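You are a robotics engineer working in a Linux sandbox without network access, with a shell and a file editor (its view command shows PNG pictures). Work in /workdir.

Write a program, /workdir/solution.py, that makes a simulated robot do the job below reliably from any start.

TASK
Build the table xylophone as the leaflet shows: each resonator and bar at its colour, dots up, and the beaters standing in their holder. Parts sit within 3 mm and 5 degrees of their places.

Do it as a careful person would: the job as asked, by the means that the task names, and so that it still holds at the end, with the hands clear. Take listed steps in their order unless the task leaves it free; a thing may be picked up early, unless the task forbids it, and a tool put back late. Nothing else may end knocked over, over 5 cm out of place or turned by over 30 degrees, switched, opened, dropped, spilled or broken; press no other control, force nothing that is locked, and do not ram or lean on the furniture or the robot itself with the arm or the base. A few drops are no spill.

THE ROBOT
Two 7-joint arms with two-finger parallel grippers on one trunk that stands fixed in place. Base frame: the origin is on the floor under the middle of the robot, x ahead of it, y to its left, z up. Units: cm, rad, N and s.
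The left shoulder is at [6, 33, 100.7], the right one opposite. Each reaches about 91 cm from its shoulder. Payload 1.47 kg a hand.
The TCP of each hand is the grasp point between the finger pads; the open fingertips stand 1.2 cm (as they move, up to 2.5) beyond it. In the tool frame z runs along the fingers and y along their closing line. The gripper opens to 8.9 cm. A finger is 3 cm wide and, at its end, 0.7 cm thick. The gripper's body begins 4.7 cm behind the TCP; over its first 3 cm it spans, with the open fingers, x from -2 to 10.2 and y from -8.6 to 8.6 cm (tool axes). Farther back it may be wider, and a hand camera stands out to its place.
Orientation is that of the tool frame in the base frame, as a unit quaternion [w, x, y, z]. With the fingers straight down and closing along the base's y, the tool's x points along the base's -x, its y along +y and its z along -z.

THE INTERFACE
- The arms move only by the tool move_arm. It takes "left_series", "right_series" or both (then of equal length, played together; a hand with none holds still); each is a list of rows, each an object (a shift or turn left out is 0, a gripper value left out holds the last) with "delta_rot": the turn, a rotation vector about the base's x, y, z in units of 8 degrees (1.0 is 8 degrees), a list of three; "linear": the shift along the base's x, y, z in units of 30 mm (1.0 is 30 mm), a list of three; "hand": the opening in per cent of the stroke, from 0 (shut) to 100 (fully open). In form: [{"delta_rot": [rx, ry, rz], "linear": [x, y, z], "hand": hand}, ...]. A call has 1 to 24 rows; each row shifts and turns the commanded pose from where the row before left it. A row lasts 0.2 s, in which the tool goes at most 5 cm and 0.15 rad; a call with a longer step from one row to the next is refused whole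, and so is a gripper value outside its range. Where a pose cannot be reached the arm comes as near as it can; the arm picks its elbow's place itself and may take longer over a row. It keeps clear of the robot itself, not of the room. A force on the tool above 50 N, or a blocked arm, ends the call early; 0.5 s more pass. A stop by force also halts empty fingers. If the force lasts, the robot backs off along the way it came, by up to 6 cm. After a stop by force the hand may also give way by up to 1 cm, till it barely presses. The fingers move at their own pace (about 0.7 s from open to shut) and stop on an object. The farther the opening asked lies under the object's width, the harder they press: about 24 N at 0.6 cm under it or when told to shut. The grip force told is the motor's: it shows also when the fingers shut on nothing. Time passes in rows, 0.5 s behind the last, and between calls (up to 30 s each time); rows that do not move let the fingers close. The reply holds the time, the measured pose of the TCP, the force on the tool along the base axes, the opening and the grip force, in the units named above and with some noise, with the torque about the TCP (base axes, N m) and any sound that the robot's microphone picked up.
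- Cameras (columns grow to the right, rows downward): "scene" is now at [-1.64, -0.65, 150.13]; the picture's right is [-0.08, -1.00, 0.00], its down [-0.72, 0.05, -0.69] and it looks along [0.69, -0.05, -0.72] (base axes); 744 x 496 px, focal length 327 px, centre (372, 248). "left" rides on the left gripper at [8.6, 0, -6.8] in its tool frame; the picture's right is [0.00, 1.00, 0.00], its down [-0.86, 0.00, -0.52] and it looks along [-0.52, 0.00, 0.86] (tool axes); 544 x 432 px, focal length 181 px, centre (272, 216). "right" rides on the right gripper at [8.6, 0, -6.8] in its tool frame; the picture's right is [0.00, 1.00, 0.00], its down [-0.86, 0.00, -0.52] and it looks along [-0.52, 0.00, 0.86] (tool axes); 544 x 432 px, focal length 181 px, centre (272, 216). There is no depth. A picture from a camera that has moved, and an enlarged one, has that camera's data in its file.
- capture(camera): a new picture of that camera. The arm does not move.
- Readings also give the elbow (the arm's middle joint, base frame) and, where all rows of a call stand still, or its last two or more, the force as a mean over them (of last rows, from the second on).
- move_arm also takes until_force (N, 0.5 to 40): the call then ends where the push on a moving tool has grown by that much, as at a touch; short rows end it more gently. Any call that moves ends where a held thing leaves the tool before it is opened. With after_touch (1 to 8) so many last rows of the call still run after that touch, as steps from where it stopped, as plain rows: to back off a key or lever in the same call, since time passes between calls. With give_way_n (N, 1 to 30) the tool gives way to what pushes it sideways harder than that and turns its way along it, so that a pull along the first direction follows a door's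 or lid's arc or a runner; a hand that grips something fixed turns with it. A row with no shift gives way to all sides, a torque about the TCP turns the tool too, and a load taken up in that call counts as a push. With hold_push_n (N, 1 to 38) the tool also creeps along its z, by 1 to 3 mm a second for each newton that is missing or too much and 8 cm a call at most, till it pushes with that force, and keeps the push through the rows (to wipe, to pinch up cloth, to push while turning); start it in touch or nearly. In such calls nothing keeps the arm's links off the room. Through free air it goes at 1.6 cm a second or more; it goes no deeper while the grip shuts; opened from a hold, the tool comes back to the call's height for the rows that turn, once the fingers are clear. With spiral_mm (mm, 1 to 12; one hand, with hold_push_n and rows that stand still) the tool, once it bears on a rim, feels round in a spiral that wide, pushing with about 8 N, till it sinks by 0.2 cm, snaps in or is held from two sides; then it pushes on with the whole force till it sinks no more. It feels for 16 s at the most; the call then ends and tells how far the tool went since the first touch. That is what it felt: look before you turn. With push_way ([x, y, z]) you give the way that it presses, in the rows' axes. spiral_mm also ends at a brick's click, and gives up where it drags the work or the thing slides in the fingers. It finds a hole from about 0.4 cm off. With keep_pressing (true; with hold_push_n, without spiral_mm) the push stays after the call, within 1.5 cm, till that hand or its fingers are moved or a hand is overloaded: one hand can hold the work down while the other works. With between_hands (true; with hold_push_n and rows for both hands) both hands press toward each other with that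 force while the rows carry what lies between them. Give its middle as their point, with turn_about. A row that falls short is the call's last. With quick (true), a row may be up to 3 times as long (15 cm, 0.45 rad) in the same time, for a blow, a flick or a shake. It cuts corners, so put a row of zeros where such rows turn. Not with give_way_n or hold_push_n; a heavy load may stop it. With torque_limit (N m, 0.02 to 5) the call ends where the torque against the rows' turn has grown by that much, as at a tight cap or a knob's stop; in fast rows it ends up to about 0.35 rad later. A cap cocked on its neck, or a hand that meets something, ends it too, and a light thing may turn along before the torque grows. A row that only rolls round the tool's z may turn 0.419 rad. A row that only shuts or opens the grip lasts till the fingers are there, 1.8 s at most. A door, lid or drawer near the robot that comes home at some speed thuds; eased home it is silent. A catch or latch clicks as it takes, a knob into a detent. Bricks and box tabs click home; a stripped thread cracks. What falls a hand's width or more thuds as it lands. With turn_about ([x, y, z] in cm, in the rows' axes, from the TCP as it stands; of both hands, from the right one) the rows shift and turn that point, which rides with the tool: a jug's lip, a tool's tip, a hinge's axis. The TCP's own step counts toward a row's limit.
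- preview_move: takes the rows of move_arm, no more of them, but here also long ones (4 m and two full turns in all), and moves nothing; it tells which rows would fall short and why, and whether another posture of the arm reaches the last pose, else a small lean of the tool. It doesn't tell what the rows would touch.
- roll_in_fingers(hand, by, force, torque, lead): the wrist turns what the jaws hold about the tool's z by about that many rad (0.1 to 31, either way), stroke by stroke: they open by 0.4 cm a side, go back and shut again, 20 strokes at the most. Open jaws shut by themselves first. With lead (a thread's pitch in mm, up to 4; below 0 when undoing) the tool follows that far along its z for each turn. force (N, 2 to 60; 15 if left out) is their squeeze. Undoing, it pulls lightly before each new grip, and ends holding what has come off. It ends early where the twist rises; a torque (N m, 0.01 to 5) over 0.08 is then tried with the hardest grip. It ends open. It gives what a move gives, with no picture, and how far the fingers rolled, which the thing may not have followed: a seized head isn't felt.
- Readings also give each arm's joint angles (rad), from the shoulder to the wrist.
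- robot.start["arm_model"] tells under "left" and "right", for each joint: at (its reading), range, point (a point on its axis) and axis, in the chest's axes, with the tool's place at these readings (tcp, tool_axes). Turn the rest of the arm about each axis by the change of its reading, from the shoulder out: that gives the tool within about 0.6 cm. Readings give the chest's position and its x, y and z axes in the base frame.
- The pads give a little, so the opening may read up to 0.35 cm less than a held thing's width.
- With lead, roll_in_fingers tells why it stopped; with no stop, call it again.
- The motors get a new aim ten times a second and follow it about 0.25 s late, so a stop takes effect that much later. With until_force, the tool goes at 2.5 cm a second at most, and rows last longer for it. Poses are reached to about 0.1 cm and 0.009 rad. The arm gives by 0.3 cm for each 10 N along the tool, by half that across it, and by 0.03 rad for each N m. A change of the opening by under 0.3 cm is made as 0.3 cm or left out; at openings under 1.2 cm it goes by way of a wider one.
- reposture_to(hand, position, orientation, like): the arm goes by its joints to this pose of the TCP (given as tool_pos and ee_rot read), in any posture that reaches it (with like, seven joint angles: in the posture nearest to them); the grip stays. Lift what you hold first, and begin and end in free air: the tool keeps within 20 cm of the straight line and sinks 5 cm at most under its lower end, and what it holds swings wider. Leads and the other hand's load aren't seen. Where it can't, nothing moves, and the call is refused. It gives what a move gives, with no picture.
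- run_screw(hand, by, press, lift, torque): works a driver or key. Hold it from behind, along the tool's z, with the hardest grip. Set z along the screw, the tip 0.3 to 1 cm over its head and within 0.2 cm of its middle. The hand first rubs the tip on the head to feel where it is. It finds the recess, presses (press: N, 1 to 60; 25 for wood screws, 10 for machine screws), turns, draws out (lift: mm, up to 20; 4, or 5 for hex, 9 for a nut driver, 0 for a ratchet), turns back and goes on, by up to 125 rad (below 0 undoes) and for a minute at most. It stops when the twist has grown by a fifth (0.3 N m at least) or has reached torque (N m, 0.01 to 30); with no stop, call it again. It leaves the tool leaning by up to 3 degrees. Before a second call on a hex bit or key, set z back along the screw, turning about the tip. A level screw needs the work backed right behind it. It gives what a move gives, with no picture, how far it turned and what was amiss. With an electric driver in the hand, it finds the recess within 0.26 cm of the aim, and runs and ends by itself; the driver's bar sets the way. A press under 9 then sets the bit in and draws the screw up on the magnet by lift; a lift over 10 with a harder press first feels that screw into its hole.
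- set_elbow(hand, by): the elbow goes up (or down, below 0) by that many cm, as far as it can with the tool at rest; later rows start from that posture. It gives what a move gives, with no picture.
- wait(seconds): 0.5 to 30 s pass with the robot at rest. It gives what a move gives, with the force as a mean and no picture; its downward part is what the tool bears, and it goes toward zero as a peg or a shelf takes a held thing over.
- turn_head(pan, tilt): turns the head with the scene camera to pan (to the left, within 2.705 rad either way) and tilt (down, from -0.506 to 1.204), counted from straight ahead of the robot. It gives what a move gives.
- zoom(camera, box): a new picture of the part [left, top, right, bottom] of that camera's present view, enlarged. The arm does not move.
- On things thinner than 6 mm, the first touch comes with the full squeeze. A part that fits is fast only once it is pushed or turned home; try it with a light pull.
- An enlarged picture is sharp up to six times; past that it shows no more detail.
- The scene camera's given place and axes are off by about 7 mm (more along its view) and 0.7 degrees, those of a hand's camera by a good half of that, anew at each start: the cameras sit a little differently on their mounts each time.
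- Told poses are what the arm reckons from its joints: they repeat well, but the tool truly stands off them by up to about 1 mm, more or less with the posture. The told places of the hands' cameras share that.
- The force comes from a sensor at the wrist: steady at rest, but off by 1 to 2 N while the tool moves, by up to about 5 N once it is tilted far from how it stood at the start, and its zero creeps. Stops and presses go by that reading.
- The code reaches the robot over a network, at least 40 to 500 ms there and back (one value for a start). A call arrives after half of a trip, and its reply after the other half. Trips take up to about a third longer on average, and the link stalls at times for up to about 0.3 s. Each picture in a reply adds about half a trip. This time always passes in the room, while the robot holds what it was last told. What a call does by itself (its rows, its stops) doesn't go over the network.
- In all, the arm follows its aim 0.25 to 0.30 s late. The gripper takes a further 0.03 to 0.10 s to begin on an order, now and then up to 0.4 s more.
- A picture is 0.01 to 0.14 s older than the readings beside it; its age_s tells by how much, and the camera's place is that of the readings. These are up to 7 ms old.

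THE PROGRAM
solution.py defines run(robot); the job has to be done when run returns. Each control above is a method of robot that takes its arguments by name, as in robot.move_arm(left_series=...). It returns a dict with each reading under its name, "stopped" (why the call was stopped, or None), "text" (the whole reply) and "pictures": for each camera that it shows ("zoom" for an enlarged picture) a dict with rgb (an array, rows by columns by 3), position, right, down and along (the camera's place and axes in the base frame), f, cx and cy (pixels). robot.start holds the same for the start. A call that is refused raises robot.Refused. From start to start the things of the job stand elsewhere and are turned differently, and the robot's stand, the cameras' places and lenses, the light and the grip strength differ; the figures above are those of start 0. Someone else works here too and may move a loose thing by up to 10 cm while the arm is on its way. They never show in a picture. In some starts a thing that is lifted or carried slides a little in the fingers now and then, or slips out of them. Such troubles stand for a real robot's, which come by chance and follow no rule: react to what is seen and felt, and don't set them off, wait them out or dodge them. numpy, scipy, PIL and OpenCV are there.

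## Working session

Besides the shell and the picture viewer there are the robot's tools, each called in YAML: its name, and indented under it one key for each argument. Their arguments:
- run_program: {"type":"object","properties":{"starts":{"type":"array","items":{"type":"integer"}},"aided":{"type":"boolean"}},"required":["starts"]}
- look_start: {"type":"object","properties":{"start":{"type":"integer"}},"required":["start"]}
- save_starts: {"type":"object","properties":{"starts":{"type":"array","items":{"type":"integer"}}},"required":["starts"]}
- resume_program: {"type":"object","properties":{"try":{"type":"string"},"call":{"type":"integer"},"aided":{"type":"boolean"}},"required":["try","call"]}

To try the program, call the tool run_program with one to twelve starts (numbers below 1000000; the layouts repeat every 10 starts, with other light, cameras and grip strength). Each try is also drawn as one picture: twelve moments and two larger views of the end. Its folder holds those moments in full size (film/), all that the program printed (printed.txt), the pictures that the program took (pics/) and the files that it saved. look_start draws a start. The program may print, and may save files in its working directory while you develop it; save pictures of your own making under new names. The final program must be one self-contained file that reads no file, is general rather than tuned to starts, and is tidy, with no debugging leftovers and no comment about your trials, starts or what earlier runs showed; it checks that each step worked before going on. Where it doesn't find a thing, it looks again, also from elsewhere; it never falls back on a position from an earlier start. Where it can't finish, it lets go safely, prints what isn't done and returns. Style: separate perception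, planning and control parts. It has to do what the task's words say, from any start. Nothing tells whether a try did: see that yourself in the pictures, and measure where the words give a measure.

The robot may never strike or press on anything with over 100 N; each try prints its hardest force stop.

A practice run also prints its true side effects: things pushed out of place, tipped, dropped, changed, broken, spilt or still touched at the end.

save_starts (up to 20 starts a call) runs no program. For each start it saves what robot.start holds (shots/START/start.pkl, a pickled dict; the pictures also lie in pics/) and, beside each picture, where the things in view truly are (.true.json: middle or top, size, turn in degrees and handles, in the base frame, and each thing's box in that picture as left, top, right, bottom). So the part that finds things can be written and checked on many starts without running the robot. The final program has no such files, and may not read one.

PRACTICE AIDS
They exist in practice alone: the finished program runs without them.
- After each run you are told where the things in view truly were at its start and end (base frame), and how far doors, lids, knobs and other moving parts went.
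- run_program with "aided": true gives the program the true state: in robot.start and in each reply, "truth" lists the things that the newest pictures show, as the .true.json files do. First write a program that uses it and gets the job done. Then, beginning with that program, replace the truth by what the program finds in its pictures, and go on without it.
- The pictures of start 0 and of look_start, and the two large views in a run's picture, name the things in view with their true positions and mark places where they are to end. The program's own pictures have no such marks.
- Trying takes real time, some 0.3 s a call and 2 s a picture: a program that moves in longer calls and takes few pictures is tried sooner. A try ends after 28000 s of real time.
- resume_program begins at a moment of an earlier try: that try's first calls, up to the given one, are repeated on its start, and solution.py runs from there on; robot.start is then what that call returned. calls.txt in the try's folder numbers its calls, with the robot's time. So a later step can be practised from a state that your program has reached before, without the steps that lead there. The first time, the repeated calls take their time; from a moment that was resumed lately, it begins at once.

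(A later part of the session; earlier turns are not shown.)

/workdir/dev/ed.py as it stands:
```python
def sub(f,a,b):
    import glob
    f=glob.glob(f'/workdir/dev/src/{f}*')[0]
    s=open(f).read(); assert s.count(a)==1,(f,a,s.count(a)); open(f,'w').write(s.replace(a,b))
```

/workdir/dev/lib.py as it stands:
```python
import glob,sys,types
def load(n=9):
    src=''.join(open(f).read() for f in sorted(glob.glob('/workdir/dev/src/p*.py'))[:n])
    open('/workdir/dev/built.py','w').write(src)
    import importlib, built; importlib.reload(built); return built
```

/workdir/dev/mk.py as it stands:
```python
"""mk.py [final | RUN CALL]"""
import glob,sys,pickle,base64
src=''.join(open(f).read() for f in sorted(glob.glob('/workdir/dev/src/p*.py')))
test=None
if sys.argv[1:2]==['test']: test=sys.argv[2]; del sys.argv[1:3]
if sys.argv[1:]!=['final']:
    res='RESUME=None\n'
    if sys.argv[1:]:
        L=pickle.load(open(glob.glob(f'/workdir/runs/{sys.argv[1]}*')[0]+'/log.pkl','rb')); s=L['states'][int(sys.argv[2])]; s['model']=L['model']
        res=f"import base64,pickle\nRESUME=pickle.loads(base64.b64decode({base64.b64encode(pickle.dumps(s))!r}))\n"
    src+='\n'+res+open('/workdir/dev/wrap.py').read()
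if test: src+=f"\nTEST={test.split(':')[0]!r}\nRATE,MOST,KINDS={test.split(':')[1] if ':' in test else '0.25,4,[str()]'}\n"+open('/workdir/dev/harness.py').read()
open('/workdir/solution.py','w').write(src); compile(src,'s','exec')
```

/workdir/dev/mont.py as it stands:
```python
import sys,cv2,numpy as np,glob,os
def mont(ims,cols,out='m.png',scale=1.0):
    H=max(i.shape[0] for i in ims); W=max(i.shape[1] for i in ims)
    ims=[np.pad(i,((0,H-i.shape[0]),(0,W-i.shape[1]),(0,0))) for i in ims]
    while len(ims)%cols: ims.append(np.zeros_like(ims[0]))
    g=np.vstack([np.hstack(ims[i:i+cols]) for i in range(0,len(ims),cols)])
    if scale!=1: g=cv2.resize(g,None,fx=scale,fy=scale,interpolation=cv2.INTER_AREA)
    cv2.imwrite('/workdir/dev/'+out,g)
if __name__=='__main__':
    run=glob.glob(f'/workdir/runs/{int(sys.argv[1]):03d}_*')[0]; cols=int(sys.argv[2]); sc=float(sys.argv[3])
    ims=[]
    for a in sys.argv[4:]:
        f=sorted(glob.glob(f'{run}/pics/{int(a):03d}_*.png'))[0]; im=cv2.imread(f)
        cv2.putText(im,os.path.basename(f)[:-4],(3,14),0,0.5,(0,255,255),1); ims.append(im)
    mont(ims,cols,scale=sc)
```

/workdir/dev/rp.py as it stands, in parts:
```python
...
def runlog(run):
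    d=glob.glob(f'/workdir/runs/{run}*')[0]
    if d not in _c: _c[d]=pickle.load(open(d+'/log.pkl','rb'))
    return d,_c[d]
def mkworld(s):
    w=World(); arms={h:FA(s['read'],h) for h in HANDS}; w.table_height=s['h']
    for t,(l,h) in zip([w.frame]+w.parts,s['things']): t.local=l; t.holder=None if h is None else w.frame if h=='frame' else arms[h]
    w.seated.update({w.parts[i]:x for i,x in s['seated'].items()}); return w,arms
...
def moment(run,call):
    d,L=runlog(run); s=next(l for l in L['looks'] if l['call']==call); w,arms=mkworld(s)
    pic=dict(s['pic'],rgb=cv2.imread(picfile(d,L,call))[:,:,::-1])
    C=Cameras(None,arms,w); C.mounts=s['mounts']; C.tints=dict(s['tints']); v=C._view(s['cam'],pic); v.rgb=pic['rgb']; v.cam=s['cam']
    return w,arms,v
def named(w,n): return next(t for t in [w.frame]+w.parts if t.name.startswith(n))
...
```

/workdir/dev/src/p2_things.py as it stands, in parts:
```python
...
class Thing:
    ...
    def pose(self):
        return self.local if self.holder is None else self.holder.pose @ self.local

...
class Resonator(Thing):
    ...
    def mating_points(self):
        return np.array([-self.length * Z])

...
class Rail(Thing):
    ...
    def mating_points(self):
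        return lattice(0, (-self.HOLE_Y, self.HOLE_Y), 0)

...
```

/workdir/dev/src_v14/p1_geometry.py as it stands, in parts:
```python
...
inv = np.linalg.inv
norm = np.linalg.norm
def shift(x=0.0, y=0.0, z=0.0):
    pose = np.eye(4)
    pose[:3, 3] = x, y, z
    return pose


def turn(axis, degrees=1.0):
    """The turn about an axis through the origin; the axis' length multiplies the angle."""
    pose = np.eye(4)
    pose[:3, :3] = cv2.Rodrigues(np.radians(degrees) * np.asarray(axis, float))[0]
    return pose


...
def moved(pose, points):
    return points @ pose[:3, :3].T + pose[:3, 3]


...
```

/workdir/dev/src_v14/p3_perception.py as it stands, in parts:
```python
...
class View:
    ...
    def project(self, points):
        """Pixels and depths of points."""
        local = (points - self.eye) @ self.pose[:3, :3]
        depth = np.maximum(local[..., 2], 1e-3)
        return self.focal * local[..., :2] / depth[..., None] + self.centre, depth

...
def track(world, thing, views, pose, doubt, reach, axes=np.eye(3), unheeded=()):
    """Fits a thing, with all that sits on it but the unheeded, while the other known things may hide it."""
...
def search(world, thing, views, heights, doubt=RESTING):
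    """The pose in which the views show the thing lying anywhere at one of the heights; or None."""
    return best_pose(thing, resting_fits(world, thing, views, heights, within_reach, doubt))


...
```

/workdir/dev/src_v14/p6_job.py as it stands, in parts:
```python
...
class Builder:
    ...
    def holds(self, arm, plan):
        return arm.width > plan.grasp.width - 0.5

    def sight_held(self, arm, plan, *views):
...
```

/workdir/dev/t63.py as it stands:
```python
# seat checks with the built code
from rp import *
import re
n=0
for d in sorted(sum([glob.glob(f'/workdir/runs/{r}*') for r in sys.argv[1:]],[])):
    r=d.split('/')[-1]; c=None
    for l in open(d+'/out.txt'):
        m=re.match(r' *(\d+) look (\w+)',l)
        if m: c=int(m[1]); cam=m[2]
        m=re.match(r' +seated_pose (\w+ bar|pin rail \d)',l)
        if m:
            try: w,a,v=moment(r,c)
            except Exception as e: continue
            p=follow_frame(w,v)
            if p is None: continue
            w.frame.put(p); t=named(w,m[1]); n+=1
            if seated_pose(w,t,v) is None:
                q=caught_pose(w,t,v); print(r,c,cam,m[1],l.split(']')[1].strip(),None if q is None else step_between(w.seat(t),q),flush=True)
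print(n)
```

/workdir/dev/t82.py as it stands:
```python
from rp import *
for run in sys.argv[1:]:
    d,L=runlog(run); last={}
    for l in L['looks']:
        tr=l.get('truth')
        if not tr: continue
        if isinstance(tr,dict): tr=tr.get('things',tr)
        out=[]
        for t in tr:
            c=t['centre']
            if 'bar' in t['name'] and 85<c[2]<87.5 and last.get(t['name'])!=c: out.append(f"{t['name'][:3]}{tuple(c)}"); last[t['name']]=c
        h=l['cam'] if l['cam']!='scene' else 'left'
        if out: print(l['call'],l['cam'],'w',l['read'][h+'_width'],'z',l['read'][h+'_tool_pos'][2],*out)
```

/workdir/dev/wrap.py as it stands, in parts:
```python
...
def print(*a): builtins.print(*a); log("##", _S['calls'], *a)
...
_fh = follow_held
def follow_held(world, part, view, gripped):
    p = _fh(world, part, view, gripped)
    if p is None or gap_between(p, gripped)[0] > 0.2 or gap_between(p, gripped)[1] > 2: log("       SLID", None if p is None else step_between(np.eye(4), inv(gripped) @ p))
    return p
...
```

```bash
cd /workdir/dev; python3 t82.py 047_start155 | cut -c1-160; python3 sm.py 047 | cut -c1-900; cat t74.py
```

```text
321 left w 3.2 z 88.46 red(77.1, 15.7, 86.4)
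324 left w 4.51 z 93.41 red(77.1, 15.7, 86.2)
342 right w 3.2 z 89.22 ora(77.3, 11.6, 86.7)
345 right w 3.58 z 94.2 red(77.1, 15.9, 86.2) ora(77.3, 11.6, 86.2)
363 left w 3.2 z 89.11 yel(77.3, 7.4, 86.6)
366 left w 3.58 z 94.05 ora(77.3, 11.7, 86.2) yel(77.3, 7.4, 86.2)
384 right w 3.2 z 89.17 gre(77.4, 3.2, 86.7)
387 right w 3.58 z 94.17 yel(77.3, 7.5, 86.2) gre(77.3, 3.2, 86.2)
406 right w 3.2 z 89.1 tea(77.3, -1.0, 86.6)
409 right w 3.58 z 94.12 gre(77.3, 3.3, 86.2) tea(77.3, -1.0, 86.2)
427 left w 3.2 z 89.07 blu(77.4, -5.3, 86.6)
430 left w 3.58 z 94.1 blu(77.4, -5.3, 86.2)
451 left w 3.58 z 94.01 blu(77.4, -5.1, 86.2)
476 scene w 3.58 z 107.99 pur(77.4, -9.5, 86.2) pin(77.6, -13.7, 86.2)
--- 047_start155
477:bt1> x12 slid[ 0.09 -0. -0.18 0.08 -2.82 0. ] slid[ 0.07 -0.08 -0.14 0.14 -2.3 0. ] slid[ 0.06 0.02 -0.14 0.17 -2.17 0. ] slid[ 0.05 -0.06 -0.14 -0.1 -2.03 -0. ] | 639:bt2> 669 The xylophone is built.
from rp import *
run=sys.argv[1]; d,L=runlog(run); ims=[]
calls=[l['call'] for l in L['looks']]
for c in map(int,sys.argv[2:]):
    c=min(x for x in calls if x>=c)
    w,a,v=moment(run,c); b=next(t for t in w.parts if t.holder in a.values())
    tip=moved(b.pose,b.mating_points())[0]; px=v.project(tip)[0]; r=70*v.focal/543
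    S=290/r
    im=overlay(v,[(b,b.pose),(w.frame,w.frame.pose)],S=S,crop=(px[0]-r,px[1]-r,px[0]+r,px[1]+r)).copy()
    im=cv2.resize(im,(430,430)); cv2.putText(im,str(c),(3,14),0,0.5,(0,255,255),1); ims.append(im)
mont(ims,4)
```

```bash
cd /workdir/dev; cp src_v14/p2_things.py src/p2_things.py; OMP_NUM_THREADS=1 python3 t74.py 046_start155 492 494 495 501 503 505 506 510
```

```text
(no output)
```

View /workdir/dev/m.png

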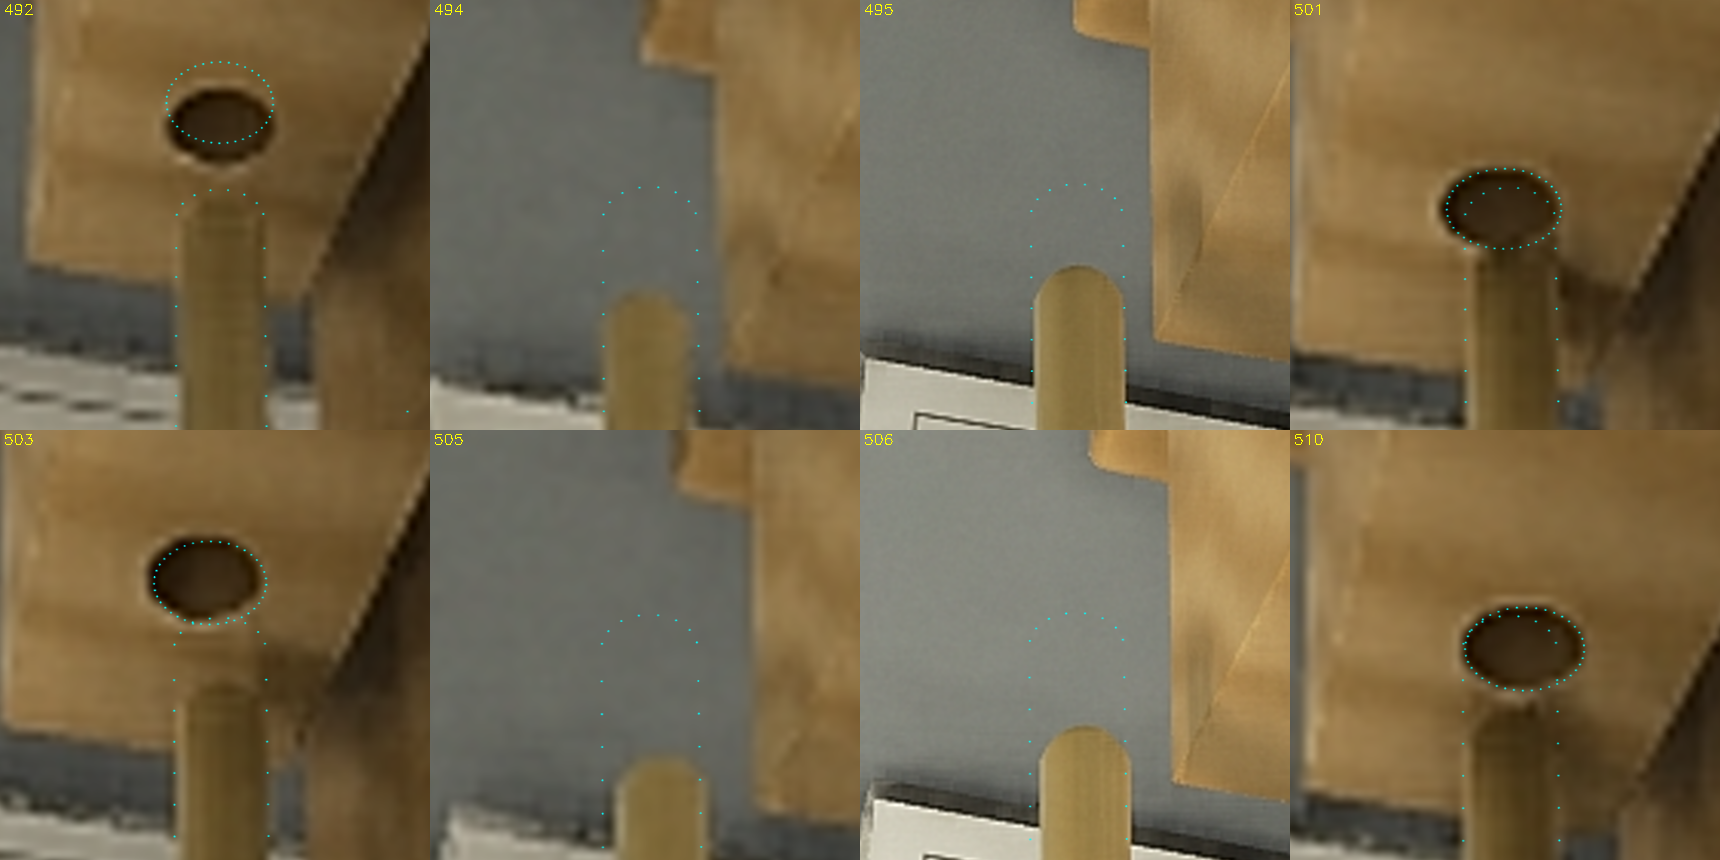

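```bash
cd /workdir/dev; cat > t85.py <<'EOF'
from rp import *
res={r:[] for r in (0.8,1.2,1.6)}
for d in sorted(sum([glob.glob(f'/workdir/runs/{r}*') for r in sys.argv[1:]],[])):
    run=d.split('/')[-1]; d,L=runlog(run); seen=set()
    for i,l in enumerate(L['looks']):
        if l['cam']=='scene' or l['pic']['f']<400: continue
        w,a=mkworld(l); held=[b for b in w.beaters if b.holder in a.values()]
        if not held or held[0].name in seen: continue
        seen.add(held[0].name)
        w,a,v=moment(run,l['call']); _,_,v0=moment(run,L['looks'][i-1]['call']); b=named(w,held[0].name); arm=b.holder
        g=b.pose
        for _ in range(3): g=track(w,b,[v0,v],g,np.array(b.held_doubt),0.8,g[:3,:3]).pose
        ref=v.project(moved(g,b.mating_points()))[0][0]; sc=v.project(moved(g,b.mating_points()))[1][0]/v.focal
        pads=arm.pose@shift(0,0,1); line=''
        for reach in res:
            e=[]
            for tilt in (-8,-5,-2.5,2.5,5,8):
                p=pads@turn(Y,tilt)@inv(pads)@g
                f=track(w,b,[v0,v],p,np.array(b.held_doubt),reach,p[:3,:3])
                e.append(norm(v.project(moved(f.pose,b.mating_points()))[0][0]-ref)*sc)
            res[reach].append(e); line+=f' {np.array(e)}'
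        if max(res[1.6][-1])>0.1: print(run,l['call'],line,flush=True)
for r,e in res.items(): print(r,len(e),(np.array(e)>0.06).mean(0),np.median(e,0))
EOF
OMP_NUM_THREADS=1 python3 t85.py 043 046 047 039 2>&1 | tail -20 | cut -c1-170
```

```text
039_start123 519  [0.36 0.02 0.01 0.01 0.02 0.82] [0.2  0.02 0.01 0.01 0.02 0.82] [0.03 0.02 0.01 0.01 0.02 0.83]
039_start125 586  [0.77 0.21 0.   0.01 0.58 1.17] [0.72 0.01 0.   0.01 0.01 1.21] [0.51 0.01 0.   0.01 0.01 1.18]
039_start128 498  [0.66 0.09 0.01 0.01 0.02 0.04] [0.39 0.02 0.01 0.01 0.02 0.04] [0.4  0.02 0.01 0.01 0.02 0.04]
039_start135 513  [0.57 0.13 0.   0.   0.01 1.03] [0.28 0.01 0.   0.   0.01 0.98] [0.27 0.01 0.   0.   0.01 1.  ]
043_start130 496  [0.87 0.31 0.01 0.01 0.02 0.9 ] [0.72 0.01 0.01 0.01 0.01 0.03] [0.72 0.01 0.01 0.   0.01 0.02]
043_start137 530  [0.67 0.34 0.01 0.02 0.72 1.27] [0.52 0.03 0.01 0.02 0.72 1.25] [0.51 0.03 0.02 0.02 1.18 1.26]
043_start145 475  [0.57 0.12 0.01 0.01 0.67 1.15] [0.33 0.01 0.01 0.01 0.01 1.14] [0.33 0.01 0.01 0.01 0.01 1.14]
043_start145 508  [0.66 0.02 0.01 0.01 0.02 1.12] [0.67 0.02 0.01 0.01 0.02 0.03] [0.66 0.02 0.01 0.01 0.02 0.03]
046_start155 559  [0.69 0.28 0.01 0.   0.58 1.31] [0.56 0.02 0.01 0.01 0.01 1.29] [0.55 0.01 0.01 0.   0.01 1.32]
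047_start155 657  [0.58 0.15 0.01 0.01 0.6  0.98] [0.39 0.02 0.01 0.01 0.01 1.17] [0.39 0.02 0.01 0.01 0.01 0.02]
0.8 40 [1.   0.23 0.   0.   0.12 0.93] [0.51 0.02 0.01 0.01 0.02 0.9 ]
1.2 40 [0.65 0.   0.   0.   0.03 0.3 ] [0.29 0.02 0.01 0.01 0.02 0.04]
1.6 40 [0.23 0.   0.   0.   0.03 0.15] [0.03 0.02 0.01 0.01 0.02 0.03]
```

```bash
cd /workdir/dev; cat > e1.py <<'EOF'
from ed import sub
sub('p2','''    held_reach     how far off its outline may be in the fingers
''','')
sub('p2','seated_doubt, seated_gap, held_reach, hold = (0.3, 0.3, 0.05, 0.2, 0.2, 2.0), 0.45, 0.4, 0.8','seated_doubt, seated_gap, hold = (0.3, 0.3, 0.05, 0.2, 0.2, 2.0), 0.45, 0.8')
sub('p2','held_doubt, held_reach = (0.1, 0.1, 0.12, 0.4, 1.0, 0.1), 0.8','held_doubt = (0.1, 0.1, 0.12, 0.4, 1.0, 0.1)')
sub('p3','def follow_held(world, part, views, gripped):','def follow_held(world, part, views, gripped, reach):')
sub('p3','doubt, part.held_reach, axes)','doubt, reach, axes)')
sub('p6','''    def sight_held(self, arm, plan, *views):
        pose = follow_held(self.world, plan.part, views, arm.pose @ self.gripped) if self.holds(arm, plan) else None
        if pose is None:
''','''    def sight_held(self, arm, plan, *views, reach=0.4):
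        pose = follow_held(self.world, plan.part, views, arm.pose @ self.gripped, reach)
        if pose is None or not self.holds(arm, plan):
''')
sub('p6','self.sight_held(arm, plan, view, close_up)','self.sight_held(arm, plan, view, close_up, reach=1.6)')
EOF
PYTHONPATH=. python3 e1.py; python3 - <<'EOF'
s=open('/workdir/dev/wrap.py').read()
s=s.replace("def follow_held(world, part, view, gripped):\n    p = _fh(world, part, view, gripped)","def follow_held(world, part, view, gripped, reach):\n    p = _fh(world, part, view, gripped, reach)")
open('/workdir/dev/wrap.py','w').write(s)
EOF
grep -n "follow_held\|held_reach" harness.py; python3 mk.py; awk 'length>120' src/p*; OMP_NUM_THREADS=1 timeout 550 python3 t63.py 043_start14 043_start15 036 | tail -20 | cut -c1-150
```

```text
318
```

```bash
cd /workdir/dev; grep -c "^-- caught" ../runs/*/out.txt | grep -v ":0" | cut -c9-; grep -H "isn't in its seat" ../runs/0[234]*/out.txt | cut -c9-110 | grep -v beater | tail -40
```

```text
035_start71/out.txt:2
035_start73/out.txt:8
035_start74/out.txt:2
035_start75/out.txt:6
035_start79/out.txt:4
020_start25/out.txt:## 67 Trying again: the orange resonator isn't in its seat.
021_start36/out.txt:## 201 Trying again: the purple resonator isn't in its seat.
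023_start33/out.txt:## 117 Trying again: the orange resonator isn't in its seat.
034_start71/out.txt:## 495 Trying again: the yellow bar isn't in its seat.
034_start71/out.txt:## 1110 Trying again: the blue bar isn't in its seat.
034_start74/out.txt:## 356 Trying again: the green bar isn't in its seat.
034_start79/out.txt:## 432 Trying again: the purple bar isn't in its seat.
034_start86/out.txt:## 453 Trying again: the blue bar isn't in its seat.
035_start71/out.txt:## 427 Trying again: the purple bar isn't in its seat.
035_start73/out.txt:## 344 Trying again: the orange bar isn't in its seat.
035_start73/out.txt:## 508 Trying again: the purple bar isn't in its seat.
035_start73/out.txt:## 575 Trying again: the pink bar isn't in its seat.
035_start74/out.txt:## 442 Trying again: the blue bar isn't in its seat.
035_start75/out.txt:## 365 Trying again: the green bar isn't in its seat.
035_start75/out.txt:## 491 Trying again: the pink bar isn't in its seat.
035_start79/out.txt:## 399 Trying again: the teal bar isn't in its seat.
043_start155/out.txt:## 461 Trying again: the pink bar isn't in its seat.
045_start143/out.txt:## 488 Trying again: the pink bar isn't in its seat.
045_start143/out.txt:## 579 Trying again: the pink bar isn't in its seat.
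```

```bash
cd /workdir/dev; OMP_NUM_THREADS=1 timeout 570 python3 t63.py 035 034_start71 034_start74 | tail -40 | cut -c1-150
```

```text
034_start71 493 left yellow bar s0.60 n84 [ 0.14 -0.27  1.2  10.63  7.42  1.07]
034_start71 495 left yellow bar s0.69 n112 [ 0.13 -0.25  1.23  9.7   7.55  1.08]
034_start71 515 left yellow bar s0.41 n57 [ 0.19 -0.26  0.95  8.83  6.63  1.23]
034_start71 553 right green bar s0.54 n87 [ 0.23 -0.08  1.02  0.83 10.98  1.9 ]
034_start71 596 left yellow bar s0.24 n25 None
034_start71 633 right teal bar s0.62 n76 [-0.21 -0.25  1.17  0.13 -8.64 -2.91]
034_start71 1108 left blue bar s0.43 n52 None
034_start71 1110 left blue bar s0.42 n50 None
034_start71 1130 right blue bar s0.41 n47 None
034_start71 1189 right blue bar s0.40 n47 None
034_start71 1248 right blue bar s0.41 n47 None
034_start71 1307 right blue bar s0.29 n22 None
034_start71 1403 right blue bar s0.25 n22 None
034_start71 1477 scene orange bar s0.36 n36 None
034_start71 1477 scene yellow bar s0.25 n20 None
034_start71 1477 scene teal bar s0.25 n25 None
034_start71 1477 scene blue bar s0.49 n58 None
034_start71 1480 left orange bar s0.26 n26 None
034_start74 354 right green bar s0.66 n91 [ 0.22 -0.09  1.03  0.1   9.44  2.31]
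034_start74 356 right green bar s0.65 n84 [ 0.21 -0.09  0.96  1.12 11.37  2.27]
034_start74 376 left green bar s0.55 n84 [ 0.25 -0.12  0.96  0.92 10.91  2.28]
034_start74 477 left purple bar s0.38 n54 [ 0.28  0.3   0.94 -2.12 11.36 -2.34]
034_start74 479 left purple bar s0.45 n65 [ 0.29  0.33  0.82 -1.92 10.87 -2.32]
035_start71 425 left purple bar s0.41 n59 [ 0.27  0.31  1.01 -6.07 10.89 -2.24]
035_start71 427 left purple bar s0.40 n62 [ 0.32  0.3   0.95 -5.66 10.96 -2.33]
035_start73 342 right orange bar s0.65 n82 [-0.2  -0.12  1.13  0.89 -8.74 -1.93]
035_start73 344 right orange bar s0.68 n90 [ -0.24  -0.13   1.37   1.85 -11.3   -1.88]
035_start73 506 left purple bar s0.50 n72 [ 0.16  0.42  0.98 -5.21 10.04 -4.99]
035_start73 508 left purple bar s0.46 n67 [ 0.21  0.39  0.91 -6.73  9.88 -4.72]
035_start73 573 right pink bar s0.58 n68 [ 0.2   0.41  1.11 -5.46 11.67 -4.35]
035_start73 575 right pink bar s0.44 n60 [ 0.2   0.47  0.9  -6.19 10.77 -4.37]
035_start74 440 left blue bar s0.58 n73 [ 0.22  0.17  1.17  1.42 10.97 -3.82]
035_start74 442 left blue bar s0.52 n78 [ 0.26  0.14  1.01  0.92 11.1  -3.92]
035_start75 363 right green bar s0.67 n93 [ 0.2  -0.13  1.02  0.46 10.66  2.29]
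035_start75 365 right green bar s0.70 n104 [ 0.2  -0.11  1.05  0.83 11.36  2.2 ]
035_start75 489 right pink bar s0.58 n62 [ -0.26   0.34   1.11  -1.83 -10.64   3.29]
035_start75 491 right pink bar s0.68 n76 [ -0.25   0.36   1.1   -1.48 -10.37   3.39]
035_start79 397 right teal bar s0.61 n77 [ -0.27   0.16   1.03   1.68 -10.87   2.59]
035_start79 399 right teal bar s0.61 n85 [-0.25  0.16  1.14  2.33 -8.76  2.63]
221
```

```bash
cd /workdir/dev; grep -H -B3 "isn't in its seat" ../runs/034_start7[14]/out.txt ../runs/035*/out.txt | grep -E "look|##" | cut -c9-90 | grep "##"; sed -n '/^== 4[45][0-9] .*pink bar/,/## 488/p' ../runs/045_start143/out.txt | tail -12 | cut -c1-150
```

```text
034_start71/out.txt:## 495 Trying again: the yellow bar isn't in its seat.
034_start71/out.txt:## 1110 Trying again: the blue bar isn't in its seat.
034_start74/out.txt:## 356 Trying again: the green bar isn't in its seat.
035_start71/out.txt:## 427 Trying again: the purple bar isn't in its seat.
035_start73/out.txt:## 344 Trying again: the orange bar isn't in its seat.
035_start73/out.txt:## 508 Trying again: the purple bar isn't in its seat.
035_start73/out.txt:## 575 Trying again: the pink bar isn't in its seat.
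035_start74/out.txt:## 442 Trying again: the blue bar isn't in its seat.
035_start75/out.txt:## 365 Trying again: the green bar isn't in its seat.
035_start75/out.txt:## 491 Trying again: the pink bar isn't in its seat.
035_start79/out.txt:## 399 Trying again: the teal bar isn't in its seat.
 483 look right
       follow_held pink bar [ 0.04  0.04  0.04 -0.    0.28 -0.09] s0.84 n98
 484 t923 move r n1 [ 78.82 -13.77  88.87] az5.3 p59.3 r0.2 w3.61 F[-0.1, -0.5, 1.0]   
 485 t925 move r n5 [ 78.86 -13.82  93.89] az5.3 p59.3 r0.2 w3.61 F[-0.3, -0.7, 1.0]   
 486 look right
       follow_frame frame [-0.03  0.02  0.16 -0.16  0.22  0.02] s0.76 n527
       seated_pose pink bar [ 0.02 -0.38  0.02  0.    0.03 -0.11] s0.87 n117
 487 t927 move r n3 [ 78.82 -13.81  96.92] az5.3 p59.3 r0.2 w3.61 F[-0.3, -0.4, 1.2]   
 488 look right
       follow_frame frame [-0.03 -0.03  0.14 -0.25  0.06  0.12] s0.63 n588
       seated_pose pink bar [-0.01 -0.36  0.02  0.    0.01 -0.27] s0.80 n108
## 488 Trying again: the pink bar isn't in its seat.
```

```bash
cd /workdir/dev; cat ../runs/03[6-9]*/out.txt ../runs/04[3-7]*/out.txt | grep -E "seated_pose .*(bar|rail|resonator)" | python3 -c "
import sys,re,numpy as np,collections
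D=collections.defaultdict(list)
for l in sys.stdin:
    m=re.search(r'(bar|rail|resonator).*\[(.*)\] s([\d.]+) n(\d+)',l); v=np.array(m[2].split(),float); D[m[1]].append((float(m[3]),int(m[4]),np.linalg.norm(v[:3])))
for k,v in D.items(): v=np.array(v); print(k,len(v),np.sort(v[:,0])[:12],np.sort(v[:,1])[:5],np.sort(v[:,2])[-4:].round(2))
"
```

```text
resonator 400 [0.59 0.63 0.64 0.65 0.66 0.67 0.68 0.68 0.69 0.69 0.69 0.69] [60. 60. 64. 65. 66.] [0.14 0.15 0.17 0.18]
rail 100 [0.5  0.56 0.57 0.59 0.6  0.6  0.6  0.61 0.61 0.61 0.61 0.62] [ 84.  93.  94.  95. 101.] [0.13 0.13 0.13 0.14]
bar 1230 [0.69 0.7  0.7  0.74 0.74 0.75 0.76 0.76 0.77 0.77 0.77 0.78] [100. 105. 106. 106. 106.] [0.38 0.38 0.41 0.41]
```

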